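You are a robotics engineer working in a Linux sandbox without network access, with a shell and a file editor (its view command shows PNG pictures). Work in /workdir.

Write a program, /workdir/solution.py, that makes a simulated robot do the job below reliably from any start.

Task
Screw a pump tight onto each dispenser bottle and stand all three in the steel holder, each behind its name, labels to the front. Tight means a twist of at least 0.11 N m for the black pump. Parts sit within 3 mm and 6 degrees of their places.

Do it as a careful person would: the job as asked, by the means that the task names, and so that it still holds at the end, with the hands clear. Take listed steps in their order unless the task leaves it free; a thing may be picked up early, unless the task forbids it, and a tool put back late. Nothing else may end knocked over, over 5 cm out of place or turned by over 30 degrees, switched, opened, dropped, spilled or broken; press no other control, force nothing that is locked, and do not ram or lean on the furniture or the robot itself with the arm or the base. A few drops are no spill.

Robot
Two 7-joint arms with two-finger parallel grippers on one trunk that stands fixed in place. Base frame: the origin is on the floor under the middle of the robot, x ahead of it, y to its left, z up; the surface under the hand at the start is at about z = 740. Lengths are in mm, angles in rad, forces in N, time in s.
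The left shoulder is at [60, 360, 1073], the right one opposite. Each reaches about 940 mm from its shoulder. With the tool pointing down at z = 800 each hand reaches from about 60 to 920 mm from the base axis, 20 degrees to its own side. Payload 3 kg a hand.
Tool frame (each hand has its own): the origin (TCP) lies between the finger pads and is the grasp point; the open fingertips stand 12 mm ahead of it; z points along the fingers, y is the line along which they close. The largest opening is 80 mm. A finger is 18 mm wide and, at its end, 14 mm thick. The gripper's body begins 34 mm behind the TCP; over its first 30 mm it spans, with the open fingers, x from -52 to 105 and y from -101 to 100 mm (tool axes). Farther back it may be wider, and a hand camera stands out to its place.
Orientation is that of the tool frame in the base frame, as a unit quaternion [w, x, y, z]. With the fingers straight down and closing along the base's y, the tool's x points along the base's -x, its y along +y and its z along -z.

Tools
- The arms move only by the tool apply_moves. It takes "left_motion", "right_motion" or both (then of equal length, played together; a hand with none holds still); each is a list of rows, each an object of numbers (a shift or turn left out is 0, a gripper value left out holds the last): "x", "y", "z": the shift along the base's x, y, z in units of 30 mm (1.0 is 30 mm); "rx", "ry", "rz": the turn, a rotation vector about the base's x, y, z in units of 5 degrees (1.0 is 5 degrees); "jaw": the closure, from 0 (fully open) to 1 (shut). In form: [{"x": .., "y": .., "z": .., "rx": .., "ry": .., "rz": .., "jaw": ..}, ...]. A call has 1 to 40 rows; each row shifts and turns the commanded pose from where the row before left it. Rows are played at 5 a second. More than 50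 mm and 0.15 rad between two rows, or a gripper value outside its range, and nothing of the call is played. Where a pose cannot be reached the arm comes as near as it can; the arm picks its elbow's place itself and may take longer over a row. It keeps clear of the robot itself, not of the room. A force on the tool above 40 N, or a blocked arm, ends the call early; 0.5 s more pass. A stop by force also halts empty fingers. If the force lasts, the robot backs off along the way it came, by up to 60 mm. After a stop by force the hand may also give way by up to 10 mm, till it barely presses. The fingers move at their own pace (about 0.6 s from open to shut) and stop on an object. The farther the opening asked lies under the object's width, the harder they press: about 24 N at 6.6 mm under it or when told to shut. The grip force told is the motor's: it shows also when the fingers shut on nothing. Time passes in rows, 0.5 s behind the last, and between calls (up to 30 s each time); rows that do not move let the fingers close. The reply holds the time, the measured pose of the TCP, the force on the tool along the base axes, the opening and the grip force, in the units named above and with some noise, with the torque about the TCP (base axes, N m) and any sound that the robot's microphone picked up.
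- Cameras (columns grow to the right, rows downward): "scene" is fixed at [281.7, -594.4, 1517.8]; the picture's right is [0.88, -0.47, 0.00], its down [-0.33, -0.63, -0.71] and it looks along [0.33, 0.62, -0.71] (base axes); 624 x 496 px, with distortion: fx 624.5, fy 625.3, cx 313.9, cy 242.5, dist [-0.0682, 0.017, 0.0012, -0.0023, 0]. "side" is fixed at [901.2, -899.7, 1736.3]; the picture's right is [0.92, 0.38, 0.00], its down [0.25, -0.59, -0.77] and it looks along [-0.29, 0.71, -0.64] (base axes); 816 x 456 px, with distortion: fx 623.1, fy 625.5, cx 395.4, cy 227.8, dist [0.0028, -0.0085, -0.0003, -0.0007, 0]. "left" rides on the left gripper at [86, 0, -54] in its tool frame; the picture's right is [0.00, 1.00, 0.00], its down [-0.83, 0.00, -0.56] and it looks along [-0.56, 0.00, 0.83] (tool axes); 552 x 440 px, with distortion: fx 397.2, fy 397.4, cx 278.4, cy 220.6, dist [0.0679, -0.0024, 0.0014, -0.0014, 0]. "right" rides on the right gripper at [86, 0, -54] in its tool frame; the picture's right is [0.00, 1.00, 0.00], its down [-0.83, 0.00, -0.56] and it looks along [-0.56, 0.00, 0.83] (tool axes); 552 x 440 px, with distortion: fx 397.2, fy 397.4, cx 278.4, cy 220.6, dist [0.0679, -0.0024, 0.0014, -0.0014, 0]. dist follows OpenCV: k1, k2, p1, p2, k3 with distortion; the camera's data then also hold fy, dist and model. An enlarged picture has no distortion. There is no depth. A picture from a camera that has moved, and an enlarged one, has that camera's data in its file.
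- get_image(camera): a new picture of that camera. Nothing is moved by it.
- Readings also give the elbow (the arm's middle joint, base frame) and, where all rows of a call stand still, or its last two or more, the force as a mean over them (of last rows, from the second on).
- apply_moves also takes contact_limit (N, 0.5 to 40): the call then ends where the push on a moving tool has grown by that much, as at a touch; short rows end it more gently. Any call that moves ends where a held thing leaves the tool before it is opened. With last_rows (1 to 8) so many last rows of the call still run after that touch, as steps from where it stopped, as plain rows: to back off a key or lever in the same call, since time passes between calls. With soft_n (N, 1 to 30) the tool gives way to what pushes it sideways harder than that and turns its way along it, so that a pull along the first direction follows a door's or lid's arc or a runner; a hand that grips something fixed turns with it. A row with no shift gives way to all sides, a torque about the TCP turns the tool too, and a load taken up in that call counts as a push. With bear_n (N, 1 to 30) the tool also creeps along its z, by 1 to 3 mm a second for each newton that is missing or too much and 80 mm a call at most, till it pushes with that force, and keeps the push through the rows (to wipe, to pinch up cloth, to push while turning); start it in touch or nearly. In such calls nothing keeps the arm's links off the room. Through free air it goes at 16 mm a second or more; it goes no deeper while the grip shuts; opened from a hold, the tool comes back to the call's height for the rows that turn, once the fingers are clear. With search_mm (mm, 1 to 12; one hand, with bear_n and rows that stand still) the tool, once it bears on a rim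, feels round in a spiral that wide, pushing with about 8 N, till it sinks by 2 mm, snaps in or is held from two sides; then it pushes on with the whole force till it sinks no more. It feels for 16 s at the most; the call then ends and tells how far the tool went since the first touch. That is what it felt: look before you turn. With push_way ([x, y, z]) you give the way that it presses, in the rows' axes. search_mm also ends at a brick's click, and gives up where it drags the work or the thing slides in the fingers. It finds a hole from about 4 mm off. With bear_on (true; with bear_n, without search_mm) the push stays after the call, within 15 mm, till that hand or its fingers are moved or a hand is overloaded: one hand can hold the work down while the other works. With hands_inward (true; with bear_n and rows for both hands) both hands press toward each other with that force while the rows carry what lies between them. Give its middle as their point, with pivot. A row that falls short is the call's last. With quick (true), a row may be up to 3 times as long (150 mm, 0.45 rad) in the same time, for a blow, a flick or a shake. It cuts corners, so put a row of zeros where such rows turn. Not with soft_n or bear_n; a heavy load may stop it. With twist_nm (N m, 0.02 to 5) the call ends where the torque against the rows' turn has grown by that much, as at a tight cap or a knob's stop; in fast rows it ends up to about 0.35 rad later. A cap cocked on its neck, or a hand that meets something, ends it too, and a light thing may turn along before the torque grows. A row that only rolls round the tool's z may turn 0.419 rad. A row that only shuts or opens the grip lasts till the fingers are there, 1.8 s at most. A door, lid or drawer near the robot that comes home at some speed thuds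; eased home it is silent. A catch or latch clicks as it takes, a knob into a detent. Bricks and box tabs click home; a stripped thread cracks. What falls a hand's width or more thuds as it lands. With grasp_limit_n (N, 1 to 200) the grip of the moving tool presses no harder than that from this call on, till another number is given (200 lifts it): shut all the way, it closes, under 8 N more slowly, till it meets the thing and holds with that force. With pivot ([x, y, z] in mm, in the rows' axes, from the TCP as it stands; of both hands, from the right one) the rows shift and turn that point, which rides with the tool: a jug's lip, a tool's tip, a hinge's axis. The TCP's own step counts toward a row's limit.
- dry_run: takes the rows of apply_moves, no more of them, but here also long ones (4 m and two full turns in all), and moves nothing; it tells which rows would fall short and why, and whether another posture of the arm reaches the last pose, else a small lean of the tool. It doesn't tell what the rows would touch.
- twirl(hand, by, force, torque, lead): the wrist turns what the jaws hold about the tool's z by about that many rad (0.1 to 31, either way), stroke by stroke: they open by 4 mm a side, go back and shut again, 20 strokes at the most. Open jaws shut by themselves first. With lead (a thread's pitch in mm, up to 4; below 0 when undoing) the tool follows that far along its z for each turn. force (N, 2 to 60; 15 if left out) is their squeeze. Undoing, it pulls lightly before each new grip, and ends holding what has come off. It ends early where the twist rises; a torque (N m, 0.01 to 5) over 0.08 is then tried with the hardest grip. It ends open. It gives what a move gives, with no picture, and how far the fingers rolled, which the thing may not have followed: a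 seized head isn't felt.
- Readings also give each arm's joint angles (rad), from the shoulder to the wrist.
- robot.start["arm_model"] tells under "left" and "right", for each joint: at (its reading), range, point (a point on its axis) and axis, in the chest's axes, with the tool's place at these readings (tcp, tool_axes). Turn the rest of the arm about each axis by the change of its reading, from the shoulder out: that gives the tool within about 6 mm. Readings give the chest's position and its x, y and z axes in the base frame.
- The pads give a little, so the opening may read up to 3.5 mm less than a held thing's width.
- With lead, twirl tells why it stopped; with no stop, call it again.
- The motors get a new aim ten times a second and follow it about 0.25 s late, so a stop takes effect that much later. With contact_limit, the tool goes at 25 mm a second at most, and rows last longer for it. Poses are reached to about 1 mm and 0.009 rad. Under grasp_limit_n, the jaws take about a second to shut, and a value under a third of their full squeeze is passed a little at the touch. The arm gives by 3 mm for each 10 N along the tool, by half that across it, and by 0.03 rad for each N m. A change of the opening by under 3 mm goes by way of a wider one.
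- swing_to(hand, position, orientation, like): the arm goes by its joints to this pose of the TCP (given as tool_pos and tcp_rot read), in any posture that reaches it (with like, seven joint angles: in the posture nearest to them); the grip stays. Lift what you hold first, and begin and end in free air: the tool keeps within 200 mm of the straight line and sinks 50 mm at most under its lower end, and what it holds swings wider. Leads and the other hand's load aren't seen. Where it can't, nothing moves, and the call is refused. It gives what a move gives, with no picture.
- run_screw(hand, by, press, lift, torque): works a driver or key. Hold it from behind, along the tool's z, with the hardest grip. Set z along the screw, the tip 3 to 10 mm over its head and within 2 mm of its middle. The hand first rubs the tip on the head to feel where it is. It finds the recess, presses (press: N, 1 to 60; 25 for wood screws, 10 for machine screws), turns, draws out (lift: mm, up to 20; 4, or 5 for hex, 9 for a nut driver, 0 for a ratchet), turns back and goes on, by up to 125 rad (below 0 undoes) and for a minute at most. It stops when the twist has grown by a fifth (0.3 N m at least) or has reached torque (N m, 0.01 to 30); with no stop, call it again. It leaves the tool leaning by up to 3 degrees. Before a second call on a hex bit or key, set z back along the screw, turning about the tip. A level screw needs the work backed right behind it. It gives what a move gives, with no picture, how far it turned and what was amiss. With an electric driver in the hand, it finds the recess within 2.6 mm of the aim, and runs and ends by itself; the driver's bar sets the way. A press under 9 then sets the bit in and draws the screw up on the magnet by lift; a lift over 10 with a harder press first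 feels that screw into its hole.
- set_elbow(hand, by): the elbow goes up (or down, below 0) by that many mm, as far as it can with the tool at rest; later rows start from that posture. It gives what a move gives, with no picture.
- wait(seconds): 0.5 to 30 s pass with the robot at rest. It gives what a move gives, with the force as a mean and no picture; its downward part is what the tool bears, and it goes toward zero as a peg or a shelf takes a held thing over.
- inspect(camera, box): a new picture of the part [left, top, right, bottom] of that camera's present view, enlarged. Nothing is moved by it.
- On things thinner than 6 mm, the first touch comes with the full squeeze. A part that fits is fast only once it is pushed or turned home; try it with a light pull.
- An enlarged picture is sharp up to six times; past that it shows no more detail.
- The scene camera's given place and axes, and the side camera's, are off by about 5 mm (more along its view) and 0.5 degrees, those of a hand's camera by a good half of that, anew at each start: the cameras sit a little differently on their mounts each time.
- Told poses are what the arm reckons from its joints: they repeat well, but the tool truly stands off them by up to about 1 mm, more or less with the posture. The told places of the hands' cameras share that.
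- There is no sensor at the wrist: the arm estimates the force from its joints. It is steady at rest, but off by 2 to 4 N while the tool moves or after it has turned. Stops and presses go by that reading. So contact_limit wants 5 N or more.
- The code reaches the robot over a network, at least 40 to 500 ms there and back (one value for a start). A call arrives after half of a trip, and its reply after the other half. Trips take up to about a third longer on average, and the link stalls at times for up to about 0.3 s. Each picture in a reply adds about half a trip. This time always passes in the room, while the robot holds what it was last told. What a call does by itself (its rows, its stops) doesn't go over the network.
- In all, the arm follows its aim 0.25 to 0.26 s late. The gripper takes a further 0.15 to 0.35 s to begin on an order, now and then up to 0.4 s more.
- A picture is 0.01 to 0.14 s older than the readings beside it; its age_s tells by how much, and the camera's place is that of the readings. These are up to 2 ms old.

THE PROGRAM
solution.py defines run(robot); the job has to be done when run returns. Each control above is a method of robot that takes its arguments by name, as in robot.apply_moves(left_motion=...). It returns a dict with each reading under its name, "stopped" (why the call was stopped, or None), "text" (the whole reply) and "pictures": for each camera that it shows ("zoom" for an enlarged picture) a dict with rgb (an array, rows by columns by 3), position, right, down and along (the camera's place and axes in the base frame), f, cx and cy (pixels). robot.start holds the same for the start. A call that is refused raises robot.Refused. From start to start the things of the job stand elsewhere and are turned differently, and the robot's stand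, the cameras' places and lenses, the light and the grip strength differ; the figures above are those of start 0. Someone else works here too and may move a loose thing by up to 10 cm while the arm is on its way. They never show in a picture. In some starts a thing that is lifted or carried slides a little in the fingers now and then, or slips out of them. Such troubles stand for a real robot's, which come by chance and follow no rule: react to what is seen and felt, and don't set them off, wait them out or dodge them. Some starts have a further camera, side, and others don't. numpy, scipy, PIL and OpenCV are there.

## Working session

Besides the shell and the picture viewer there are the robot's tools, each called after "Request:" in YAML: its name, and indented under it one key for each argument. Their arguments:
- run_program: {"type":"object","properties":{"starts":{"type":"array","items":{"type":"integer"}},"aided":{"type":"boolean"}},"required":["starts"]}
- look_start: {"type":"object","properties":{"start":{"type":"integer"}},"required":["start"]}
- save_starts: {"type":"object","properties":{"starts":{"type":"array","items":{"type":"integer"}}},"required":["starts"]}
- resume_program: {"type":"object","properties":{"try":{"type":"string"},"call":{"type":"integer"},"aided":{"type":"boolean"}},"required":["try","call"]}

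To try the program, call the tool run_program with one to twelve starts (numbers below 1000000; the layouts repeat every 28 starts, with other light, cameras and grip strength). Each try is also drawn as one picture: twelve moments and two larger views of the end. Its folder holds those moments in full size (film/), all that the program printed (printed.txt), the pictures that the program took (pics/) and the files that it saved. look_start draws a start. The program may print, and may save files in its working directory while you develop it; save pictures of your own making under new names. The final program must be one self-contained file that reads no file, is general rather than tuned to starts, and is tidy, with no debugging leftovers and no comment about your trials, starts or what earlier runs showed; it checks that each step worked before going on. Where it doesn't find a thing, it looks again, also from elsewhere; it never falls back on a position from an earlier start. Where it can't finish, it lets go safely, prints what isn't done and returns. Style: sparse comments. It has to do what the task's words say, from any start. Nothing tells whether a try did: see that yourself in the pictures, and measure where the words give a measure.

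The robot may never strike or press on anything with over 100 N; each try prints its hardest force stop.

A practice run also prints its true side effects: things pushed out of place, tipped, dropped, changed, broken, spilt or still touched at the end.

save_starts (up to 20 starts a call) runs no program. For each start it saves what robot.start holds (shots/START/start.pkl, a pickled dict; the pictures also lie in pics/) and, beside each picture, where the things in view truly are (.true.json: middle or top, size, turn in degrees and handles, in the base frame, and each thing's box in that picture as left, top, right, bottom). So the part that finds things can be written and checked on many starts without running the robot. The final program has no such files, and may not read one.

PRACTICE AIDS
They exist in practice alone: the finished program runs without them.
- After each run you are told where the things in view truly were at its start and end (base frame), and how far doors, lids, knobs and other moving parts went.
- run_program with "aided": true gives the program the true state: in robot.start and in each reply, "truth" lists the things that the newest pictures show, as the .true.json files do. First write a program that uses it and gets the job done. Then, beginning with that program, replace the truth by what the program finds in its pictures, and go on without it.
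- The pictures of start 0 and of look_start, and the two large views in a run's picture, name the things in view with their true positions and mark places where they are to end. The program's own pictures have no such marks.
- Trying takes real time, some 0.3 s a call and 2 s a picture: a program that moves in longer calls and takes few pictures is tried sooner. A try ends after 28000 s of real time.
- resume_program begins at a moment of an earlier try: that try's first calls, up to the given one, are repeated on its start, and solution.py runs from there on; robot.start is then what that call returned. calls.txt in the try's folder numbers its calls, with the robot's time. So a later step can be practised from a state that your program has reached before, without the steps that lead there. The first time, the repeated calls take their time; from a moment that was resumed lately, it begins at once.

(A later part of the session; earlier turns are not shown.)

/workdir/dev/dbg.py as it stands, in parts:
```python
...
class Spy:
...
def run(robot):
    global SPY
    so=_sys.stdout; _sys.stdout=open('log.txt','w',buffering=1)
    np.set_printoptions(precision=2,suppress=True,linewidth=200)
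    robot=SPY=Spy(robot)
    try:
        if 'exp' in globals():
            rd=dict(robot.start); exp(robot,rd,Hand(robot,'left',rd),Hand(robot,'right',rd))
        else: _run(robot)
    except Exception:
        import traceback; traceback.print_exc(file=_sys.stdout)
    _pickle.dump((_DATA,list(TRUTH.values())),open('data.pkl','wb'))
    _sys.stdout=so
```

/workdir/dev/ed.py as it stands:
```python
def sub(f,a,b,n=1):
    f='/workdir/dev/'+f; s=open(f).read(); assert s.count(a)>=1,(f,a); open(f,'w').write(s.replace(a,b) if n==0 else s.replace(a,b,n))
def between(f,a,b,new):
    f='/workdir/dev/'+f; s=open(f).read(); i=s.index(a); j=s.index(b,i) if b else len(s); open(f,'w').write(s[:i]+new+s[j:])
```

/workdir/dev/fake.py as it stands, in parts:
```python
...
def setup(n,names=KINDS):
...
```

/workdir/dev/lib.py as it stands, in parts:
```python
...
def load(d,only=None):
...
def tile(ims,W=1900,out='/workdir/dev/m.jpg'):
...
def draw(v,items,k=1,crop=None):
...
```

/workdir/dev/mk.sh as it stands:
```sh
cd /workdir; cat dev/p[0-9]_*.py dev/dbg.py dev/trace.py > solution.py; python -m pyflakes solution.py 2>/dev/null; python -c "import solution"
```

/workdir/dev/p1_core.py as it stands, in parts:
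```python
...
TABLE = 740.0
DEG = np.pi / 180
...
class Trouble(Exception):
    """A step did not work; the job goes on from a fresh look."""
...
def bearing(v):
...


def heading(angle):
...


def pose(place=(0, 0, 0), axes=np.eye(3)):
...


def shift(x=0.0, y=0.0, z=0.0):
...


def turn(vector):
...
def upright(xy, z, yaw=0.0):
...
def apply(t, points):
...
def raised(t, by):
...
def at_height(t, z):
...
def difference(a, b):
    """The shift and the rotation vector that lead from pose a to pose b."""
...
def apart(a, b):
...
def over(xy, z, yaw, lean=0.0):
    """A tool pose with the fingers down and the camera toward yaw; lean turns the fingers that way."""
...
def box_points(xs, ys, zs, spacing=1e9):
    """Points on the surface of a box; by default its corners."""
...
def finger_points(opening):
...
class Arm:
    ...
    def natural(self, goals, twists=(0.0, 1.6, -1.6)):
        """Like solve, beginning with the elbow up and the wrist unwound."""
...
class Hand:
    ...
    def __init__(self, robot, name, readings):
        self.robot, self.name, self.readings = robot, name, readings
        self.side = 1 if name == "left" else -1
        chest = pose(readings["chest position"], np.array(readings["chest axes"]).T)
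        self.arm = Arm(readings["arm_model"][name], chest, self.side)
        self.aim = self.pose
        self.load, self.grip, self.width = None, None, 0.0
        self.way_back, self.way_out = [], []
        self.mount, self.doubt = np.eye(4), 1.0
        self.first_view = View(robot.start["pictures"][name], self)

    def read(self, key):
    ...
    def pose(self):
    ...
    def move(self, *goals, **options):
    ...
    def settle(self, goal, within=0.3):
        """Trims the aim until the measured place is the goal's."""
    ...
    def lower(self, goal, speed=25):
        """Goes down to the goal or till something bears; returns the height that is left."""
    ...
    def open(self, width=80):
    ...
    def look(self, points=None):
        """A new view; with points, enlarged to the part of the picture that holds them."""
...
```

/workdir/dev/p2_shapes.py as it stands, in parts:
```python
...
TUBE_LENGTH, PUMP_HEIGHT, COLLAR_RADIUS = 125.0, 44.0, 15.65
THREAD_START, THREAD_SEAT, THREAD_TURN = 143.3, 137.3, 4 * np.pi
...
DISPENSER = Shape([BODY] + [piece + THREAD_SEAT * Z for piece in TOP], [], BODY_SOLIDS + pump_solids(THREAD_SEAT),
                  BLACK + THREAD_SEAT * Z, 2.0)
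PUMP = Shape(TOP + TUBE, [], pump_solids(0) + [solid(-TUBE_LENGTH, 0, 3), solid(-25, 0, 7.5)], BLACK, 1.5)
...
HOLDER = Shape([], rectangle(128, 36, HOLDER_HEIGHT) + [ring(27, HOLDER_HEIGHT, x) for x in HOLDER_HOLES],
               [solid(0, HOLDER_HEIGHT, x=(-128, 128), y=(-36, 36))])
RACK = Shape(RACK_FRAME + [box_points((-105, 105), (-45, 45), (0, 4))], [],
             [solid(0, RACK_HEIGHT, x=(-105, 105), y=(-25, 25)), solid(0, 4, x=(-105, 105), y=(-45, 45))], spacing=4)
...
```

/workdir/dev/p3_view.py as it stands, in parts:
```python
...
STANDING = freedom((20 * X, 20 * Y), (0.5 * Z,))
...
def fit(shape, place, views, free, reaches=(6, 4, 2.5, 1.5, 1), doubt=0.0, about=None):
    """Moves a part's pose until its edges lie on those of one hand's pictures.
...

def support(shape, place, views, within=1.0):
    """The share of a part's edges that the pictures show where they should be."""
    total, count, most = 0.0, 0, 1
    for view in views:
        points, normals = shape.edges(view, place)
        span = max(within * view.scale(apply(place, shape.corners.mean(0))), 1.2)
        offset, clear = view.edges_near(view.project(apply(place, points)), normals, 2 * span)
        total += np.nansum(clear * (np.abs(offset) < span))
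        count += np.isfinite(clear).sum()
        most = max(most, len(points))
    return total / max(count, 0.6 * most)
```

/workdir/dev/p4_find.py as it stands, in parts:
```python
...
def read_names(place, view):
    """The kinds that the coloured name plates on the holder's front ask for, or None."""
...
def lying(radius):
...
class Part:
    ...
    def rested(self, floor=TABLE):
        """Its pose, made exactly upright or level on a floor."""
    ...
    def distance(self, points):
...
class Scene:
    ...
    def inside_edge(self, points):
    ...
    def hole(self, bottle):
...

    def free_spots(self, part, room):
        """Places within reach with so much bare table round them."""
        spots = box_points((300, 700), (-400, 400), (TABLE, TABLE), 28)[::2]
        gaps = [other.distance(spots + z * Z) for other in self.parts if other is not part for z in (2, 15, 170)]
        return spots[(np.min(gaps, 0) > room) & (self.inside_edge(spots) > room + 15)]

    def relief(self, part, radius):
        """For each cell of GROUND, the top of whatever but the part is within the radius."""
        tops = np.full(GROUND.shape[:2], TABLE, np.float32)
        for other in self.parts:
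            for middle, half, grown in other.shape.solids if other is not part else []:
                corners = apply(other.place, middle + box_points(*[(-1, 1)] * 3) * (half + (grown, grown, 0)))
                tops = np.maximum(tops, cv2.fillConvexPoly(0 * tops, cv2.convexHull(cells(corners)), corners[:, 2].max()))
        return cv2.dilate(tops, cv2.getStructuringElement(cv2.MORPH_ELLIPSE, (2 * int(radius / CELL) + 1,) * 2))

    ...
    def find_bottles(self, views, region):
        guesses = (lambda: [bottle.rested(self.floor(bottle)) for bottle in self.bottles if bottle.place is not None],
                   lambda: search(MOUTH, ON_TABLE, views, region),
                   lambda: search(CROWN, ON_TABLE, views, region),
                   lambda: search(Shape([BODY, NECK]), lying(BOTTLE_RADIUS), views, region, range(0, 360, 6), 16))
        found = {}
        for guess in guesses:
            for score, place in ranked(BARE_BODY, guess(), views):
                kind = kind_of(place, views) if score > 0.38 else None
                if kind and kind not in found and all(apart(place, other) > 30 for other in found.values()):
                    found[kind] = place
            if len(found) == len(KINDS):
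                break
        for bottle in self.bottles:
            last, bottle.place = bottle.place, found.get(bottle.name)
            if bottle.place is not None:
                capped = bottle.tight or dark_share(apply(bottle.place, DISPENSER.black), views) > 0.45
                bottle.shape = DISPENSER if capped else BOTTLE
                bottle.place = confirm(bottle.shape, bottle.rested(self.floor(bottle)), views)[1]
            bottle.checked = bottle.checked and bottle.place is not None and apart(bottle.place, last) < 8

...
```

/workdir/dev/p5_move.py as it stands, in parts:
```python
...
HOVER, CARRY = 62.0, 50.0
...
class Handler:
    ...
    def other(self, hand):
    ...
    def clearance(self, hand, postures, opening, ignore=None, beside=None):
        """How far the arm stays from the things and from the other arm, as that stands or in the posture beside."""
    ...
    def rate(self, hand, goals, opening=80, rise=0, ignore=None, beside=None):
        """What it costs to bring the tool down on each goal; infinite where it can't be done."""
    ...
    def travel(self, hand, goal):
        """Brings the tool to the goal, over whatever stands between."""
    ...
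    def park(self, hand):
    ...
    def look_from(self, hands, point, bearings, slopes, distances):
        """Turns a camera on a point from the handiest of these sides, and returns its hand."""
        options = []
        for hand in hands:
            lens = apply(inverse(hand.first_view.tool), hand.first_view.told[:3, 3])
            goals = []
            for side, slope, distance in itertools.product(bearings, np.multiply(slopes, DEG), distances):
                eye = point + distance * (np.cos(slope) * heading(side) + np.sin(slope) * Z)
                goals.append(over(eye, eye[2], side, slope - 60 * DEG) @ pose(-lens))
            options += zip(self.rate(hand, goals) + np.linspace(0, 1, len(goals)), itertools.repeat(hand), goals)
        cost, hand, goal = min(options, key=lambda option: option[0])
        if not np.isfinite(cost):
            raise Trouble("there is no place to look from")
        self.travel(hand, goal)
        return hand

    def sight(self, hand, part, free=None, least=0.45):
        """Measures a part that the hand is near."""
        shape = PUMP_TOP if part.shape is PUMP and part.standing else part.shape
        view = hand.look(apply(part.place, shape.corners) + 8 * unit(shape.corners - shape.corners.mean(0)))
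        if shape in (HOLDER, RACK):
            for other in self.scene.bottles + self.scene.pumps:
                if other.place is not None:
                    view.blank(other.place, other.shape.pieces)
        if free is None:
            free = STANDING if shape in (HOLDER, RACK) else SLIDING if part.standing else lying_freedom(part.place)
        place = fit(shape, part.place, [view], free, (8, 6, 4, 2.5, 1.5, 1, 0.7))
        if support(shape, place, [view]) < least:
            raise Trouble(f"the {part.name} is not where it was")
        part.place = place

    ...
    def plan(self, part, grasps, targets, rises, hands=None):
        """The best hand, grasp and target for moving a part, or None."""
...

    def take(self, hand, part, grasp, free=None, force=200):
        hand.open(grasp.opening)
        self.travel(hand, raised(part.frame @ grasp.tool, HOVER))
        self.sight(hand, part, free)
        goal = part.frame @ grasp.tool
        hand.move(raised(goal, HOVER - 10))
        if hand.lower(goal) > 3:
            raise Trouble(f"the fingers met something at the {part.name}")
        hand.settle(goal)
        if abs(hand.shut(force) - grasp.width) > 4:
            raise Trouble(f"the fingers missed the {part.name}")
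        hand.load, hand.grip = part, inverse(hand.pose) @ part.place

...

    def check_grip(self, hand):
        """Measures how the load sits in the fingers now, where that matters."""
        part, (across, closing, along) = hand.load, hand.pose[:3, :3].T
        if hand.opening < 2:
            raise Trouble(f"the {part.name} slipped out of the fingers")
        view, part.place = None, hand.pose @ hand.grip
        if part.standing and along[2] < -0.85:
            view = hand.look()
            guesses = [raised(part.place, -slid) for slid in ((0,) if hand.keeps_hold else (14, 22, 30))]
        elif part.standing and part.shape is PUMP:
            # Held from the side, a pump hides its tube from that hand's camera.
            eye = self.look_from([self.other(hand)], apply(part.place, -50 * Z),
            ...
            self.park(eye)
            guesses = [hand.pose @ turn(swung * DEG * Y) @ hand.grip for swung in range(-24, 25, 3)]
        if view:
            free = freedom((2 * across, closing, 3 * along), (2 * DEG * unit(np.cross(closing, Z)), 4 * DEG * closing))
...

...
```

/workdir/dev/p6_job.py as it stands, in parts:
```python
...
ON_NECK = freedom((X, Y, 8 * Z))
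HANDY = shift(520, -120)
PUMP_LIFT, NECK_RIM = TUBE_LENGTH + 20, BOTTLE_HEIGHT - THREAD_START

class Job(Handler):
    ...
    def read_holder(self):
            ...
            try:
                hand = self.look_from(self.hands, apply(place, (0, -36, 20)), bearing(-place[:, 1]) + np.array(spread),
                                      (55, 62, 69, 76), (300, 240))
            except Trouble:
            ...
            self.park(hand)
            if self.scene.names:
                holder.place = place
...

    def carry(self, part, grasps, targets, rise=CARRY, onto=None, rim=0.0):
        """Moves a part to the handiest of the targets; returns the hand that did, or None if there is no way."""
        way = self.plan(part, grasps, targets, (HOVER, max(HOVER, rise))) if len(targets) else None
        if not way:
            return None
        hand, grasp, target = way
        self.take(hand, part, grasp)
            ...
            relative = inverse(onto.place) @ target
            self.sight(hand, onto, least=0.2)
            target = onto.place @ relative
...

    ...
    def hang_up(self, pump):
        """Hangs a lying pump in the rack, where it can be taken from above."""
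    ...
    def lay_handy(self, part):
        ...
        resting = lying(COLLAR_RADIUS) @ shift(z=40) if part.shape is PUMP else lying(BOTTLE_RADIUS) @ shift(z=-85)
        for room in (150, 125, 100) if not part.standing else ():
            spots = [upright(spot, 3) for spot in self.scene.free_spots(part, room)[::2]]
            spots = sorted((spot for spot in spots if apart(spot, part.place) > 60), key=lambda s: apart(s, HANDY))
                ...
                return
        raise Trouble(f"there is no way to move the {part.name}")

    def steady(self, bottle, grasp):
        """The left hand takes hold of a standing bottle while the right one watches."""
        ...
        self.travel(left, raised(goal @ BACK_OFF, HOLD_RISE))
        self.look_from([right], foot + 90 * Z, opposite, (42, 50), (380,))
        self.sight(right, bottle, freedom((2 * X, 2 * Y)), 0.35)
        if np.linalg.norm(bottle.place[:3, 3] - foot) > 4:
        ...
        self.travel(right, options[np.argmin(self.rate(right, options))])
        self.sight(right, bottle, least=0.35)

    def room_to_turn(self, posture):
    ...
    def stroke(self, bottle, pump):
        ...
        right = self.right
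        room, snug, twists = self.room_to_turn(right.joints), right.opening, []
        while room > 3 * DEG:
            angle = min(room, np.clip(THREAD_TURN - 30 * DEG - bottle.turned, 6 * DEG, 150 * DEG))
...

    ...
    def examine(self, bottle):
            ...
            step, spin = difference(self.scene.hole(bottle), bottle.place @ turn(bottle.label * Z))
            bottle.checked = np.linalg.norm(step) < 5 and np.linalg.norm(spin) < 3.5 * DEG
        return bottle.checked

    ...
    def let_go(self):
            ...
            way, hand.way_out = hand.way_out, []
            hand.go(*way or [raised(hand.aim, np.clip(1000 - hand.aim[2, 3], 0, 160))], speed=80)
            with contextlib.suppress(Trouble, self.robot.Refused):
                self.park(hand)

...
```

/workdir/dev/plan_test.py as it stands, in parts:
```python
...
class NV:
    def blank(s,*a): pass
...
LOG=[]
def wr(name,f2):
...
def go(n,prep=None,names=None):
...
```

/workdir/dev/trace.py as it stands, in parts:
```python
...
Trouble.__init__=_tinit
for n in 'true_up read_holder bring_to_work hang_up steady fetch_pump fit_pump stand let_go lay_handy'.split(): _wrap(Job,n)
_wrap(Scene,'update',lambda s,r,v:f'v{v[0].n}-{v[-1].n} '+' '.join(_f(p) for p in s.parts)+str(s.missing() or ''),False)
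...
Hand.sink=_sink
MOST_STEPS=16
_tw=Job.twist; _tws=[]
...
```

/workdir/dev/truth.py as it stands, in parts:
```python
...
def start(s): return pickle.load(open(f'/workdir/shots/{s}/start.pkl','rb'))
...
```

View /workdir/dev/m.jpg

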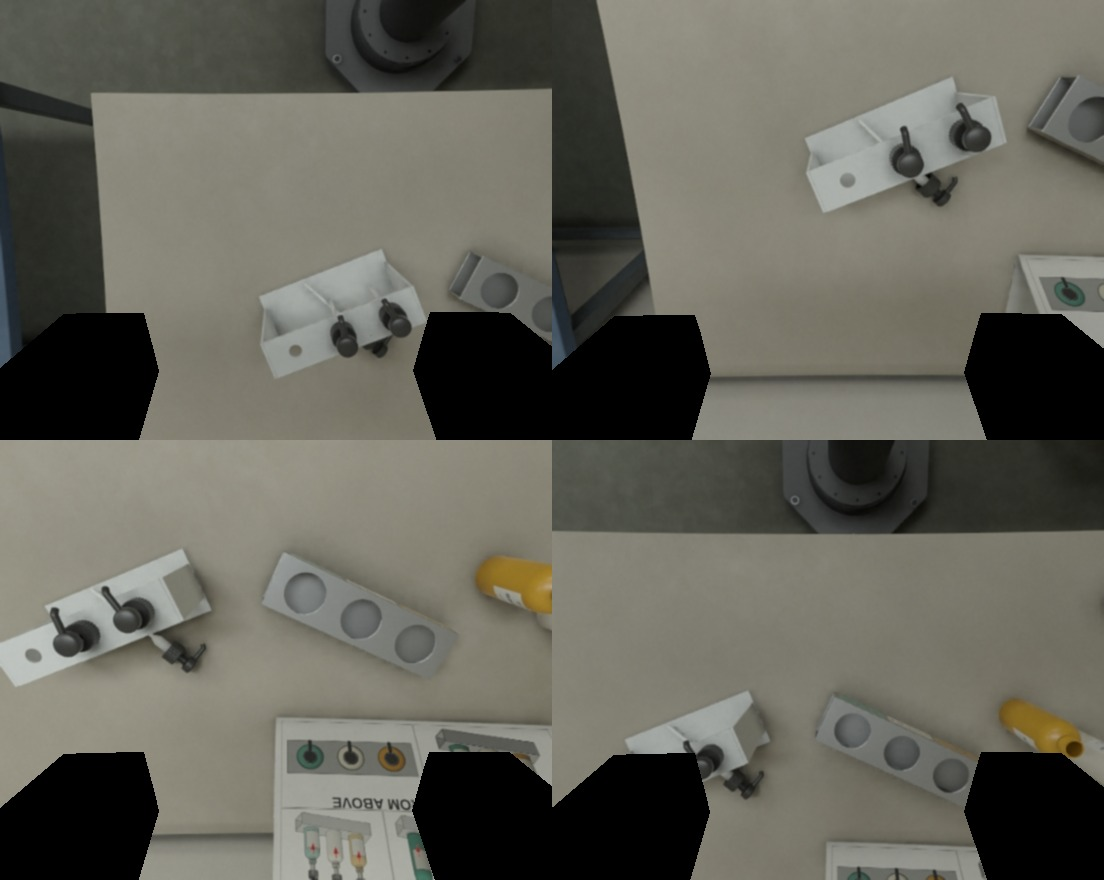

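```bash
cd /workdir/dev; cat > e.py <<'E'
from ed import *
between('p4_find.py','    def free_spots(','    def relief(','''    def room(self, spots, part):
        """How much table round each spot is bare of everything but the part."""
        gaps = [other.distance(spots + z * Z) for other in self.parts if other is not part for z in (2, 15, 170)]
        return np.min(gaps + [self.inside_edge(spots) - 15], 0)

    def free_spots(self, part, room):
        spots = box_points((300, 700), (-400, 400), (TABLE, TABLE), 28)[::2]
        return spots[self.room(spots, part) > room]

    def under_rack(self, part):
        axis = np.linspace(part.shape.corners.min(0), part.shape.corners.max(0)) * Z
        return not part.standing and self.rack.distance(apply(part.place, axis)).min() < 5

''')
sub('p4_find.py','apart(bottle.place, last) < 8','apart(bottle.place, last) < 15')

sub('p5_move.py','and returns its hand."""','and returns its hand, or None."""')
sub('p5_move.py','''            raise Trouble("there is no place to look from")
''','''            return None
''')
between('p5_move.py','    def check_grip(','        if view:','''    def watch(self, hand):
        """A view by the other hand of a pump that is held from the side, or None if it has no place to look from."""
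        place = hand.load.place
        sides = bearing(hand.pose[:, 2]) + np.outer((70, 55, 85, 100, 40, 25, 115), (DEG, -DEG)).ravel()
        eye = self.look_from([self.other(hand)], apply(place, -50 * Z), sides, (32, 22, 42, 52), (380, 480, 600))
        if not eye:
            return None
        view = eye.look(apply(place, box_points((-50, 50), (-50, 50), (-TUBE_LENGTH, PUMP_HEIGHT))))
        view.blank(hand.pose, np.split(finger_points(hand.opening), 2))
        self.park(eye)
        return view

    def check_grip(self, hand):
        """Measures how the load sits in the fingers now, where that matters."""
        part, (across, closing, along) = hand.load, hand.pose[:3, :3].T
        if hand.opening < 2:
            raise Trouble(f"the {part.name} slipped out of the fingers")
        view, part.place = None, hand.pose @ hand.grip
        if part.standing and along[2] < -0.85:
            view = hand.look()
            guesses = [raised(part.place, -slid) for slid in ((0,) if hand.keeps_hold else (14, 22, 30))]
        elif part.standing and part.shape is PUMP:
            view = self.watch(hand)
            guesses = [hand.pose @ turn(swung * DEG * Y) @ hand.grip for swung in range(-24, 25, 3)]
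''')

between('p6_job.py','''            try:
                hand = self.look_from(''','''            if self.scene.names:''','''            sides = bearing(-place[:, 1]) + np.array(spread)
            hand = self.look_from(self.hands, apply(place, (0, -36, 20)), sides, (55, 62, 69, 76), (300, 240))
            if hand:
                self.scene.names = read_names(place, hand.look())
                self.park(hand)
''')
sub('p6_job.py','''        way = self.plan(part, grasps, targets, (HOVER, max(HOVER, rise))) if len(targets) else None
''','''        free = targets and not self.scene.under_rack(part)
        way = free and self.plan(part, grasps, targets, (HOVER, max(HOVER, rise)))
''')
sub('p6_job.py','''        for room in (150, 125, 100) if not part.standing else ():
''','''        if part.standing:
            raise Trouble(f"there is no way to move the {part.name}")
        for room in (150, 125, 100):
''')
sub('p6_job.py','''                return
        raise Trouble(f"there is no way to move the {part.name}")
''','''                return
        self.sweep_out(part)

    def sweeps(self, part):
        """Tracks on which the fingertips push a lying part to where there is more room, and that room."""
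        spots = ((10, 32), (10, 55), (-60, 18), (-105, 18)) if part.shape is PUMP else ((20, 42), (70, 42), (120, 42))
        for (height, gap), angle in itertools.product(spots, (0, 60, -60, 90, -90, 120, -120)):
            way = bearing(part.place[:, 2]) + angle * DEG
            track = apply(at_height(part.rested(), TABLE), height * Z) + np.outer((0, 30, 60, 90), heading(way))
            rooms = self.scene.room(track, part)
            if rooms.argmin() == 0 and rooms[-1] > 30:
                for yaw, lean in itertools.product((0, 25, -25, 180, 155, 205), range(-45, 46, 15)):
                    tool = over(-gap * heading(way), 20 + abs(lean) / 13, way + yaw * DEG, lean * DEG)
                    yield [pose(spot) @ tool for spot in track], rooms[-1]

    def sweep_out(self, part):
        """Pushes a lying part that can't be taken where it is into the open."""
        sweeps = list(self.sweeps(part))
        tracks, rooms = (np.array([sweep[k] for sweep in sweeps]) for k in (0, 1))
        costs = np.array([np.max([self.rate(hand, tracks[:, k], FORK, HOVER, part if k else None) for k in range(4)], 0)
                          + 300 / rooms for hand in self.hands if sweeps])
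        if not np.isfinite(costs).any():
            raise Trouble(f"there is no way to move the {part.name}")
        side, best = np.unravel_index(costs.argmin(), costs.shape)
        hand, before = self.hands[side], part.place
        hand.open(FORK)
        self.travel(hand, raised(tracks[best, 0], HOVER))
        self.sight(hand, part, least=0.25)
        first, *_, last = pose(difference(before, part.place)[0]) @ tracks[best]
        hand.move(raised(first, HOVER - 10))
        if hand.lower(first) > 3:
            raise Trouble(f"the fingers met something at the {part.name}")
        hand.go(last, contact_limit=9)
        hand.move(raised(hand.aim, HOVER), speed=60)
''')
sub('p6_job.py','HANDY = shift(520, -120)\n','HANDY, FORK = shift(520, -120), 24\n')
sub('p6_job.py','''        self.look_from([right], foot + 90 * Z, opposite, (42, 50), (380,))
''','''        if not self.look_from([right], foot + 90 * Z, opposite, (42, 50), (380,)):
            raise Trouble(f"there is no place to watch the {bottle.name} bottle from")
''')
sub('p6_job.py','''        room, snug, twists = self.room_to_turn(right.joints), right.opening, []
''','''        snug, twists = right.opening, []
        # Fingers that slip far round a tight collar would get caught on the spout.
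        room = min(self.room_to_turn(right.joints), max(THREAD_TURN - bottle.turned, 0) + 24 * DEG)
''')
sub('p6_job.py','np.linalg.norm(spin) < 3.5 * DEG','np.linalg.norm(spin) < 3 * DEG')
sub('p6_job.py','''            hand.go(*way or [raised(hand.aim, np.clip(1000 - hand.aim[2, 3], 0, 160))], speed=80)
''','''            way = way or [raised(hand.aim, np.clip(1000 - hand.aim[2, 3], 0, 160))]
            if hand.go(*way, speed=80):
                hand.open()
                hand.go(*way, speed=80)
''')
E
python3 e.py
cat > sw_test.py <<'E'
from plan_test import *
rng=np.random.default_rng(int(sys.argv[1]))
wr('sweep_out',lambda s,r,p:'SWEPT')
cases=[(5,(693.0,-240.9,45.8,-160))]*(sys.argv[1]=='0')+[(int(rng.integers(28)),None) for _ in range(int(sys.argv[2]))]
for n,c in cases:
    job=setup(n); S=job.scene; LOG.clear()
    for h in job.hands: job.park(h); h.doubt=.2
    for b in S.bottles[:2]: b.place=S.hole(b); b.shape=DISPENSER
    S.pumps=[]; p=Part(PUMP,'pump')
    while True:
        if c: x,y,a,r=c
        else:
            near=(S.rack,S.rack,S.holder)[rng.integers(3)]
            x,y,_=apply(near.place,(rng.uniform(-170,170),rng.uniform(-150,150),0)); a=rng.uniform(0,360); r=rng.choice([-160,-20])
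        p.place=upright((x,y),0,a*DEG)@lying(COLLAR_RADIUS)@turn(-r*DEG*Z)
        ax=apply(p.place,np.linspace(-125,44,30)[:,None]*Z); loc=apply(inverse(S.rack.place),ax)
        if c or (min(o.distance(ax).min() for o in S.parts if o is not S.rack)>5 and S.room(ax[-9:]*(1,1,0)+740*Z,p).min()>16 and not((abs(abs(loc[:,0])-103)<8)&(abs(loc[:,1])<28)).any()): break
    S.pumps=[p]; t=time.time()
    try: job.hang_up(p); res='ok'
    except Trouble as e: res=str(e)
    print(n,loc[22,:2].round(),loc[0,:2].round(),p.place[:2,3].round(),S.under_rack(p),res,' '.join(k for k,_ in itertools.groupby(LOG)),f'{time.time()-t:.0f}s',flush=True)
E
export OMP_NUM_THREADS=1 OPENBLAS_NUM_THREADS=1; python3 sw_test.py 0 12 > /tmp/a.txt 2>&1 & python3 sw_test.py 1 12 > /tmp/b.txt 2>&1; wait; cat /tmp/a.txt /tmp/b.txt
```

```text
5 [-27.  71.] [ 25. -46.] [ 693. -241.] True there is no way to move the pump  5s
23 [-169.  110.] [-186.  -17.] [744. -86.] False ok pum- SWEPT LAID 9s
17 [-372.  -99.] [-447.    5.] [534. 423.] False ok pum- pumL90 LAID 3s
14 [ -28. -139.] [  26. -255.] [ 657. -296.] False ok pumR75 1s
7 [166.  54.] [ 52. 112.] [ 480. -334.] False ok pumR65 3s
8 [-91. 115.] [10. 36.] [ 405. -264.] False ok pumR65 4s
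1 [146. -15.] [ 104. -136.] [ 401. -319.] False the right hand did not get through: it fell short pum- pumR110 3s
2 [-353.  192.] [-482.  191.] [587. 267.] False ok pum- pumL125 LAID 3s
0 [-557. -265.] [-609. -382.] [ 659. -194.] False ok pumL75 2s
4 [ 155. -102.] [ 160. -230.] [ 579. -182.] False ok pumR90 2s
22 [ 149. -140.] [ 40. -73.] [ 652. -290.] False ok pumR65 2s
18 [  4. 132.] [19.  5.] [ 706. -164.] True there is no way to move the pump  4s
25 [-147.  -50.] [-171.   76.] [ 605. -131.] False there is no way to move the pump pum- 12s
13 [ -18. -112.] [ 75. -24.] [ 440. -271.] True ok SWEPT LAID 5s
14 [166. 137.] [ 54. 199.] [ 657. -296.] False ok pumR65 2s
21 [-80.  99.] [-129.  218.] [ 589. -116.] False ok pumR90 1s
26 [101. -92.] [ -27. -103.] [511. -13.] False ok pumR45 1s
0 [-141.  109.] [-195.   -7.] [481.  37.] False ok pum- pumR125 LAID 4s
4 [47. 95.] [ 45. -33.] [ 645. -311.] True ok SWEPT LAID 5s
23 [-159.   54.] [-256.  -30.] [561. -46.] False ok pum- pumR110 LAID 5s
26 [-83. 184.] [-64.  58.] [ 473. -290.] False ok pum- pumR90 LAID 3s
6 [ -24. -119.] [-151. -101.] [ 507. -239.] False ok pum- pumR110 LAID 2s
8 [-401.   55.] [-345.  170.] [693. 105.] False there is no way to move the pump pum- 16s
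24 [-154.  197.] [-29. 225.] [ 436. -256.] False ok pumR90 2s
11 [-103.  -67.] [-1. 11.] [ 448. -289.] True there is no way to move the pump  5s
```

```bash
cd /workdir/dev; cat >> sw_test.py <<'E'
    if 'no way' in res and os.environ.get('D'):
        sw=list(job.sweeps(p)); print('   sweeps',len(sw),'edge',S.inside_edge(p.place[:3,3]).round(),'leaf',S.leaflet.distance(p.place[:3,3]).round(),'holder',S.holder.distance(p.place[:3,3]).round())
        if sw:
            tr_=np.array([s[0] for s in sw])
            for h in job.hands:
                ok=np.array([np.isfinite(job.rate(h,tr_[:,k],24,HOVER,p if k else None)) for k in range(4)]); q,sl=h.arm.natural(tr_[:,0])
                print('   ',h.name,'reach',(sl>.09).sum(),ok.sum(1))
                if (sl>.09).any():
                    g=job.clearance(h,q,24)*1.; g[sl<=.09]=-999; g[g==-1]=-99; print('      ',why(job,h,tr_[g.argmax(),0],opening=24))
E
export OMP_NUM_THREADS=1 OPENBLAS_NUM_THREADS=1 D=1; python3 sw_test.py 0 12 > /tmp/a.txt 2>&1 & python3 sw_test.py 1 12 > /tmp/b.txt 2>&1; wait; cat /tmp/a.txt /tmp/b.txt | grep -v " ok "
```

```text
5 [-27.  71.] [ 25. -46.] [ 693. -241.] True there is no way to move the pump  5s
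   sweeps 462 edge 338.0 leaf 161.0 holder 152.0
    left reach 61 [0 0 0 2]
       slack 0.29 q[ 0.84  1.16 -0.11  1.19  1.48  0.36  1.44] holde:3 rack:-14 condi:12 pump:6 low:9
    right reach 404 [ 0  6 18 39]
       slack 0.33 q[ 0.21  0.99 -0.02  1.31 -0.07  1.36 -3.28] rack:1 pump:2 low:7
1 [146. -15.] [ 104. -136.] [ 401. -319.] False the right hand did not get through: it fell short pum- pumR110 3s
18 [  4. 132.] [19.  5.] [ 706. -164.] True there is no way to move the pump  4s
   sweeps 420 edge 411.0 leaf 73.0 holder 136.0
    left reach 184 [1 0 0 3]
       slack 0.18 q[ 0.67  1.22  0.    0.92 -0.    1.   -2.66] holde:9 rack:15 leafl:19 pump:15 low:8
    right reach 375 [ 6 21 41 73]
       slack 0.42 q[ 0.3   0.88  0.04  1.53  0.12  0.96 -2.69] holde:17 rack:24 leafl:18 pump:15 low:7
25 [-147.  -50.] [-171.   76.] [ 605. -131.] False there is no way to move the pump pum- 12s
   sweeps 294 edge 340.0 leaf 120.0 holder 106.0
    left reach 159 [ 4 20 34 44]
       slack 0.40 q[ 0.64  0.94  0.12  1.48  0.25  0.69 -1.57] holde:10 rack:5 condi:36 pump:5 low:7
    right reach 260 [ 6 16 33 52]
       slack 0.47 q[ 0.26  0.85 -0.    1.64  0.    0.66 -2.88] rack:26 leafl:6 pump:7 low:8
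8 [-401.   55.] [-345.  170.] [693. 105.] False there is no way to move the pump pum- 20s
   sweeps 252 edge 356.0 leaf 104.0 holder 57.0
    left reach 166 [ 1 18 24 20]
       slack 0.35 q[ 0.22  0.99  0.13  1.34  0.35  1.14 -2.37] holde:9 leafl:10 condi:26 pump:3 low:7
    right reach 136 [0 0 0 0]
       slack 0.15 q[0.47 1.27 0.1  0.84 0.19 1.06 1.4 ] holde:-0 leafl:-3 condi:-3 pump:10 low:7
11 [-103.  -67.] [-1. 11.] [ 448. -289.] True there is no way to move the pump  5s
   sweeps 630 edge 195.0 leaf 269.0 holder 196.0
    left reach 304 [ 0  0  0 13]
       slack 0.31 q[ 0.72  1.09  0.22  1.23  0.45  0.83 -1.79] rack:9 shamp:11 condi:8 pump:17 low:7
    right reach 507 [ 8  9 27 76]
       slack 0.12 q[ 0.39  0.43 -0.07  2.42 -0.24  0.52 -3.53] rack:12 shamp:32 pump:16 low:7
```

```bash
cd /workdir/dev; cat > e.py <<'E'
from ed import *
between('p6_job.py','    def sweeps(','    def steady(','''    def sweeps(self, hand, part):
        """The cost, first and last tool pose of ways to push a lying part to where there is more room."""
        spots = PUMP_PUSHES if part.shape is PUMP else BOTTLE_PUSHES
        tools = np.array([over((0, 0), 20 + abs(lean) / 13, yaw * DEG, lean * DEG)
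                          for yaw in range(0, 360, 15) for lean in range(-45, 46, 15)])
        for (height, gap), angle in itertools.product(spots, range(-120, 121, 30)):
            way = heading(bearing(part.place[:, 2]) + angle * DEG)
            track = apply(at_height(part.rested(), TABLE), height * Z) + np.outer(range(0, 101, 20), way)
            rooms, firsts = self.scene.room(track, part), pose(track[0] - gap * way) @ tools
            for k, room in enumerate(rooms):
                lasts = pose(track[k] - track[0]) @ firsts
                costs = self.rate(hand, lasts, FORK, HOVER, part if k else None)
                if np.isinf(costs).all() or room < min(rooms[0], 30):
                    break
                if k > 1:
                    yield costs.min() - (room - rooms[0]) / 10 - k / 2, firsts[costs.argmin()], lasts[costs.argmin()]
                firsts = firsts[np.isfinite(costs)]

    def sweep_out(self, part):
        """Pushes a lying part that can't be taken where it is into the open."""
        options = [(*sweep, hand) for hand in self.hands for sweep in self.sweeps(hand, part)]
        if not options:
            raise Trouble(f"there is no way to move the {part.name}")
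        (_, *ends, hand), before = min(options, key=lambda option: option[0]), part.place
        hand.open(FORK)
        self.travel(hand, raised(ends[0], HOVER))
        self.sight(hand, part, least=0.25)
        first, last = pose(difference(before, part.place)[0]) @ ends
        self.come_down(hand, first, part)
        hand.go(last, contact_limit=9)
        hand.move(raised(hand.aim, HOVER), speed=60)

''')
sub('p6_job.py','HANDY, FORK = shift(520, -120), 24\n','''HANDY, FORK = shift(520, -120), 24
# Where along a lying part the fingertips may push, and from how far off.
PUMP_PUSHES, BOTTLE_PUSHES = ((10, 32), (10, 55), (-60, 20), (-105, 20)), ((20, 44), (70, 44), (120, 44), (70, 65))
''')
sub('p5_move.py','''    def take(self''','''    def come_down(self, hand, goal, part):
        hand.move(raised(goal, HOVER - 10))
        if hand.lower(goal) > 3:
            raise Trouble(f"the fingers met something at the {part.name}")
        hand.settle(goal)

    def take(self''')
sub('p5_move.py','''        goal = part.frame @ grasp.tool
        hand.move(raised(goal, HOVER - 10))
        if hand.lower(goal) > 3:
            raise Trouble(f"the fingers met something at the {part.name}")
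        hand.settle(goal)
''','''        self.come_down(hand, part.frame @ grasp.tool, part)
''')
s=open('sw_test.py').read(); s=s[:s.index("    if 'no way' in res")]; open('sw_test.py','w').write(s)
E
python3 e.py
export OMP_NUM_THREADS=1 OPENBLAS_NUM_THREADS=1; python3 sw_test.py 0 24 > /tmp/a.txt 2>&1 & python3 sw_test.py 1 24 > /tmp/b.txt 2>&1; wait; cat /tmp/a.txt /tmp/b.txt | grep -v "False ok pum[RL]" | grep -v "ok pum- pum"
```

```text
5 [-27.  71.] [ 25. -46.] [ 693. -241.] True ok SWEPT LAID 21s
17 [131. 127.] [195. 238.] [ 571. -305.] False the right hand did not get through: it fell short pumR90 2s
7 [-225.   43.] [-165.  -70.] [565. -56.] False ok pum- SWEPT LAID 35s
8 [-216.   58.] [-194.  -68.] [596. -51.] False ok pum- SWEPT LAID 35s
4 [ 78. 131.] [79.  3.] [ 674. -349.] True ok SWEPT LAID 23s
25 [-91.  94.] [-73. -33.] [ 683. -258.] True ok SWEPT LAID 16s
27 [-88. -85.] [ 28. -30.] [ 475. -113.] False ok pum- SWEPT LAID 34s
20 [-146.  -36.] [-90.  79.] [531. -69.] False there is no way to move the pump pum- 34s
17 [ 42. 135.] [ 98. 250.] [ 571. -305.] False the right hand did not get through: it fell short pumR90 2s
15 [ 30. 107.] [91. -5.] [ 475. -191.] True ok SWEPT LAID 24s
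26 [ 55. -69.] [-55.  -3.] [458. -80.] True ok SWEPT LAID 24s
7 [-129.  112.] [-64.   2.] [ 618. -162.] True ok SWEPT LAID 27s
13 [-245.  153.] [-118.  137.] [650.   5.] False there is no way to move the pump pum- 32s
14 [-107.  132.] [-86.   5.] [719. -91.] True ok SWEPT LAID 23s
4 [-90.  81.] [38. 77.] [ 662. -178.] False ok pum- SWEPT LAID 29s
26 [-22. 108.] [-92. 214.] [511. -13.] False the left hand did not get through: it fell short pumL90 2s
6 [ -48. -118.] [ 74. -80.] [381.  62.] False ok pum- SWEPT LAID 42s
8 [96. 89.] [-10.  17.] [ 465. -333.] True ok SWEPT LAID 18s
2 [-311.  121.] [-204.   49.] [627.  37.] False there is no way to move the pump pum- 32s
23 [ -47. -125.] [-82.  -2.] [ 570. -279.] True ok SWEPT LAID 23s
15 [132. -52.] [  96. -175.] [ 370. -346.] False ok pum- SWEPT LAID 28s
```

```bash
cd /workdir/dev; grep -a -n -e "let_go" -e '!!' ../runs/025_start5/log.txt | head -3 | cut -c1-120; python3 - <<'E'
import pickle,json,numpy as np
from ed import *
s=pickle.load(open('../shots/5/start.pkl','rb'))
am=json.loads(json.dumps(s['arm_model'],default=lambda a:a.tolist()))
sub('dbg.py','''    robot=SPY=Spy(robot)
''','''    robot=SPY=Spy(robot)
    if 'arm_model' not in robot.start:
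        robot.start=dict(robot.start,arm_model=%r)
        for k,v in %r.items(): robot.start.setdefault(k,v)
        robot.start['pictures']={n:robot.get_image(camera=n)['pictures'][n] for n in('left','right')}
'''%(am,{k:np.array(s[k]).tolist() for k in ('chest position','chest axes')}))
sub('trace.py','MOST_STEPS=16','MOST_STEPS=28')
sub('trace.py','let_go lay_handy','let_go lay_handy sweep_out')
E
bash mk.sh
```

```text
24:!! #85 v27 sup 0.26 there is no way to move the pump
26:let_go #85 v27
35:!! #105 v35 sup 0.46 there is no way to move the pump
```

Request:
resume_program:
  try: "025_start5"
  call: 85
  aided: true

```text
start 5: the program ran to its end; ended at 156 s after 0 calls; force stops 0; side effects: none; picture: runs/027_start5/film.png
truly, at the start (base frame, mm): steel bottle holder middle [647.0, 27.0, 762.0], turned -115.0 degrees; shampoo dispenser bottle middle [598.0, 211.0, 816.0], turned 74.0 degrees; conditioner dispenser bottle middle [647.0, 302.0, 816.0], turned -116.0 degrees; shower gel dispenser bottle middle [425.0, 355.0, 816.0], turned 75.0 degrees; black pump middle [606.0, -236.0, 834.0], turned -58.0 degrees; black pump middle [628.0, -292.0, 834.0], turned -83.0 degrees; black pump middle [693.0, -390.0, 752.0], turned -12.0 degrees; white draining rack middle [639.0, -290.0, 807.0], turned -68.0 degrees
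truly, at the end (base frame, mm): steel bottle holder middle [647.0, 27.0, 762.0], turned -115.0 degrees; shampoo dispenser bottle middle [598.0, 211.0, 816.0], turned 74.0 degrees; conditioner dispenser bottle middle [647.0, 302.0, 816.0], turned -116.0 degrees; shower gel dispenser bottle middle [425.0, 355.0, 816.0], turned 75.0 degrees; black pump middle [604.0, -236.0, 834.0], turned -59.0 degrees; black pump middle [628.0, -294.0, 834.0], turned -77.0 degrees; black pump middle [659.0, -263.0, 752.0], turned 138.0 degrees; white draining rack middle [639.0, -291.0, 807.0], turned -68.0 degrees
```

```bash
cd /workdir; tail -5 runs/027_start5/log.txt | cut -c1-200
```

```text
                                          ~~~~^^^^^^^^^^^^^^^^^^^^^^^
  File "solution.py", line 222, in __init__
    self.first_view = View(robot.start["pictures"][name], self)
                           ~~~~~~~~~~~~~~~~~~~~~~~^^^^^^
KeyError: 'left'
```

```bash
cd /workdir/dev; python3 - <<'E'
from ed import *
between('dbg.py',"    if 'arm_model' not in robot.start:","        robot.start['pictures']=","    if 'left' not in robot.start['pictures']:\n        robot.start=dict(robot.start)\n")
E
bash mk.sh
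```

```text
(no output)
```

Request:
resume_program:
  try: "025_start5"
  call: 85
  aided: true

```text
start 5: the program ran to its end; ended at 1727 s after 904 calls; force stops 0; side effects: none; picture: runs/028_start5/film.png
truly, at the start (base frame, mm): steel bottle holder middle [647.0, 27.0, 762.0], turned -115.0 degrees; shampoo dispenser bottle middle [598.0, 211.0, 816.0], turned 74.0 degrees; conditioner dispenser bottle middle [647.0, 302.0, 816.0], turned -116.0 degrees; shower gel dispenser bottle middle [425.0, 355.0, 816.0], turned 75.0 degrees; black pump middle [606.0, -236.0, 834.0], turned -58.0 degrees; black pump middle [628.0, -292.0, 834.0], turned -83.0 degrees; black pump middle [693.0, -390.0, 752.0], turned -12.0 degrees; white draining rack middle [639.0, -290.0, 807.0], turned -68.0 degrees
truly, at the end (base frame, mm): steel bottle holder middle [647.0, 27.0, 762.0], turned -115.0 degrees; shampoo dispenser bottle middle [681.0, 100.0, 823.0], turned -115.0 degrees; conditioner dispenser bottle middle [647.0, 26.0, 823.0], turned -114.0 degrees; shower gel dispenser bottle middle [613.0, -49.0, 823.0], turned -115.0 degrees; black pump middle [671.0, 105.0, 843.0], turned -116.0 degrees; black pump middle [637.0, 31.0, 843.0], turned -115.0 degrees; black pump middle [603.0, -44.0, 843.0], turned -116.0 degrees; white draining rack middle [639.0, -291.0, 807.0], turned -68.0 degrees
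```

```bash
cd /workdir; grep -a '^!!' runs/028_start5/log.txt | cut -c1-150; grep -a -A28 -m1 "^hang_up" runs/028_start5/log.txt | sed -e 's/holder.*shower [^p]*//' | grep -a -v "force on the tool ch" | cut -c1-170
```

```text
!! #552 v141 sup 0.75 the fingers met something at the pump
!! #855 v208 sup 0.19 the holder is not where it was
hang_up #482 v122 pump(693.6,-240.9,756.2 ax45.8 roll-161)
 lay_handy #482 v122 pump(693.6,-240.9,756.2 ax45.8 roll-161)
  sweep_out #482 v122 pump(693.6,-240.9,756.2 ax45.8 roll-161)
   sight=> v122 pump(693.6,-239.4,756.2 ax48.0 roll-159) 0.84 TRUE[659, -263, 752] 138 t90 
update=> v123-130 pump(753.6,-304.7,755.0 ax37.8 roll-164) 10s
hang_up #515 v131 pump(753.6,-304.7,755.0 ax37.8 roll-164)
 lay_handy #515 v131 pump(753.6,-304.7,755.0 ax37.8 roll-164)
  sweep_out #515 v131 pump(753.6,-304.7,755.0 ax37.8 roll-164)
   sight=> v131 pump(752.9,-303.8,755.0 ax37.5 roll-161) 0.82 TRUE[715, -319, 752] 128 t90 
update=> v132-139 pump(803.0,-328.9,754.4 ax19.0 roll-162) 10s
hang_up #545 v140 pump(803.0,-328.9,754.4 ax19.0 roll-162)
 lay_handy #545 v140 pump(803.0,-328.9,754.4 ax19.0 roll-162)
  sweep_out #545 v140 pump(803.0,-328.9,754.4 ax19.0 roll-162)
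   sight=> v140 pump(800.7,-328.6,754.4 ax18.4 roll-157) 0.75 TRUE[760, -331, 752] 109 t90 
!! #552 v141 sup 0.75 the fingers met something at the pump
Trying again: the fingers met something at the pump.
let_go #552 v141
update=> v141-148 pump(803.7,-325.3,753.3 ax16.0 roll-161) 
hang_up #575 v149 pump(803.7,-325.3,753.3 ax16.0 roll-161)
 lay_handy #575 v149 pump(803.7,-325.3,753.3 ax16.0 roll-161)
  sweep_out #575 v149 pump(803.7,-325.3,753.3 ax16.0 roll-161)
   sight=> v149 pump(803.7,-320.6,753.3 ax16.0 roll-159) 0.79 TRUE[760, -325, 752] 106 t90 
update=> v150-157 pump(818.9,-274.6,757.1 ax-24.1 roll-157) 10s
hang_up #608 v158 pump(818.9,-274.6,757.1 ax-24.1 roll-157)
 plan=> [R,G(z10 yaw180 lean-90),(664.2,-352.5,883.0 21.6)] 
 sight=> v158 pump(818.4,-273.2,757.1 ax-24.4 roll-158) 0.92 TRUE[786, -247, 752] 66 t90 
 check_grip=> #623 v159 grip(9.5,0.2,2.9 ax-179.2 roll22) pump(662.9,-352.7,1028.4 179.9 t0.8) w30.6 TRUE[665, -340, 988] -179 t0 
```

```bash
cd /workdir; grep -a -B5 -A14 '^!! #855' runs/028_start5/log.txt | sed -e 's/holder.*shower [^p]*//' | grep -a -v "force on the tool ch" | cut -c1-150; cat runs/026_*/log.txt | grep -a -A1 "check_grip" | grep -a "sight=> v[0-9]* holder" | awk '{print $5}' | sort | tr '\n' ' '; cd dev; python3 - <<'E'
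from lib import *
V,_,H=load('../runs/028_start5',[207])
tile([draw(v,[(HOLDER,upright((647,27),740,-115*DEG))],1.4) for v in V],1200)
E
```

```text
    landed #851 5.7 at [611.5 -48.3 901.1] TRUE[612, -49, 823] -115 t0
 feed=> #851 (613.0,-49.3,748.2 -115.8 t0.4) for (612.0,-48.3,747.0 -115.4) 
 sight=> v206 shower *(612.9,-50.1,747.0 -115.4) 0.77 TRUE[613, -49, 823] -115 t0 
!! #855 v208 sup 0.19 the holder is not where it was
Trying again: the holder is not where it was.
let_go #855 v208
update=> v208-215 
stand #877 v216 shower *(613.3,-49.5,747.0 -116.0)
 look_round=> v216 shower *(612.5,-49.7,747.0 -115.5) 0.72 TRUE[613, -49, 823] -115 t0 mount [-1.32 -0.47 -4.56] 
update=> v220-227 
0.29 0.30 0.32 0.33 0.34 0.36 0.38 0.39 0.39 0.40 0.42 0.42 0.55 0.73 0.73 0.74 0.74 0.76 0.76 0.77 0.77 0.79 0.81 0.84 0.85 0.88 0.89 0.90 0.92 0.92 0.93 0.94 0.94 0.95 0.97 
```

View /workdir/dev/m.jpg

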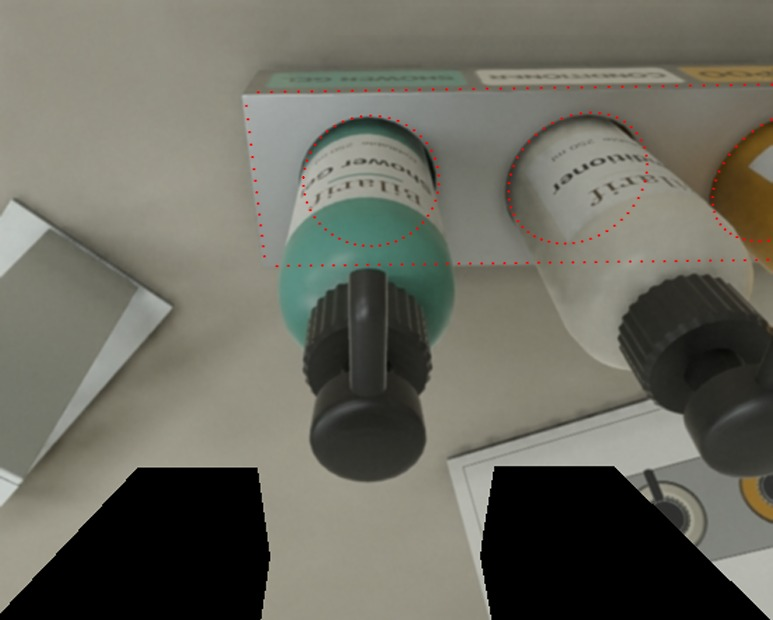

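```bash
cd /workdir/dev; python3 - <<'E'
from ed import *
sub('p3_view.py','''def support(shape, place, views, within=1.0):
    """The share of a part's edges that the pictures show where they should be."""''','''def support(shape, place, views, within=1.0, in_sight=0.6):
    """The share of a part's edges that the pictures show where they should be; less if too few are in sight."""''')
sub('p3_view.py','0.6 * most','in_sight * most')
sub('p5_move.py','''        if shape in (HOLDER, RACK):
''','''        stand = shape in (HOLDER, RACK)
        if stand:
''')
sub('p5_move.py','free = STANDING if shape in (HOLDER, RACK) else','free = STANDING if stand else')
sub('p5_move.py','''        if support(shape, place, [view]) < least:''','''        if support(shape, place, [view], in_sight=0.2 if stand else 0.6) < least:''')
sub('p6_job.py','least=0.2)','least=0.35)',0)
E
cat > g.py <<'E'
from lib import *
import re
out={'holder':[],'rack':[]}
for d in sorted(glob.glob('../runs/026_*'))[int(sys.argv[1])::2]+['../runs/028_start5'][:int(sys.argv[1])]:
    L=open(d+'/log.txt',errors='ignore').read()
    M=re.findall(r'sight=> v(\d+) (holder|rack)\(([-\d.]+),([-\d.]+),740.0 ([-\d.]+)',L)
    if '028' in d: M.append(('207','holder','647','27','-115'))
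    V,_,H=load(d,[int(m[0]) for m in M]); data=pickle.load(open(d+'/data.pkl','rb'))[0]
    for v in V:
        m=[m for m in M if int(m[0])==v.n][0]; v.hand.mount=data[v.n][2]['mount']
        sh=HOLDER if m[1]=='holder' else RACK; P=upright((float(m[2]),float(m[3])),740,float(m[4])*DEG)
        for t in v.truth:
            if 'dispenser' in t['name'] and t['tilt']<20: v.blank(upright(t['centre'],t['centre'][2]-76,t['yaw']*DEG),DISPENSER.pieces)
        s=[]
        for off in (0,25,60):
            Q=fit(sh,P@pose(off*heading(v.n)),[v],STANDING,(8, 6, 4, 2.5, 1.5, 1, 0.7)); s.append(support(sh,Q,[v],in_sight=.2) if off==0 or apart(P,Q)>4 else 0)
        out[m[1]].append(s)
for k,s in out.items(): s=np.array(s); print(k,'right',np.sort(s[:,0])[:9],'wrong',np.sort(s[:,1:].ravel())[::-1][:12],len(s))
E
export OMP_NUM_THREADS=1 OPENBLAS_NUM_THREADS=1; python3 g.py 0 & python3 g.py 1; wait
```

```text
holder right [0.57 0.65 0.69 0.71 0.8  0.8  0.82 0.83 0.88] wrong [0.61 0.51 0.5  0.45 0.45 0.43 0.43 0.42 0.42 0.41 0.41 0.39] 42
holder right [0.71 0.76 0.85 0.87 0.88 0.88 0.88 0.88 0.88] wrong [0.56 0.54 0.47 0.46 0.43 0.43 0.4  0.36 0.32 0.32 0.31 0.31] 34Traceback (most recent call last):
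  File "/workdir/dev/g.py", line 18, in <module>
    for k,s in out.items(): s=np.array(s); print(k,'right',np.sort(s[:,0])[:9],'wrong',np.sort(s[:,1:].ravel())[::-1][:12],len(s))
                                                                   ~^^^^^
IndexError: too many indices for array: array is 1-dimensional, but 2 were indexed
Traceback (most recent call last):
  File "/workdir/dev/g.py", line 18, in <module>
    for k,s in out.items(): s=np.array(s); print(k,'right',np.sort(s[:,0])[:9],'wrong',np.sort(s[:,1:].ravel())[::-1][:12],len(s))
                                                                   ~^^^^^
IndexError: too many indices for array: array is 1-dimensional, but 2 were indexed
```

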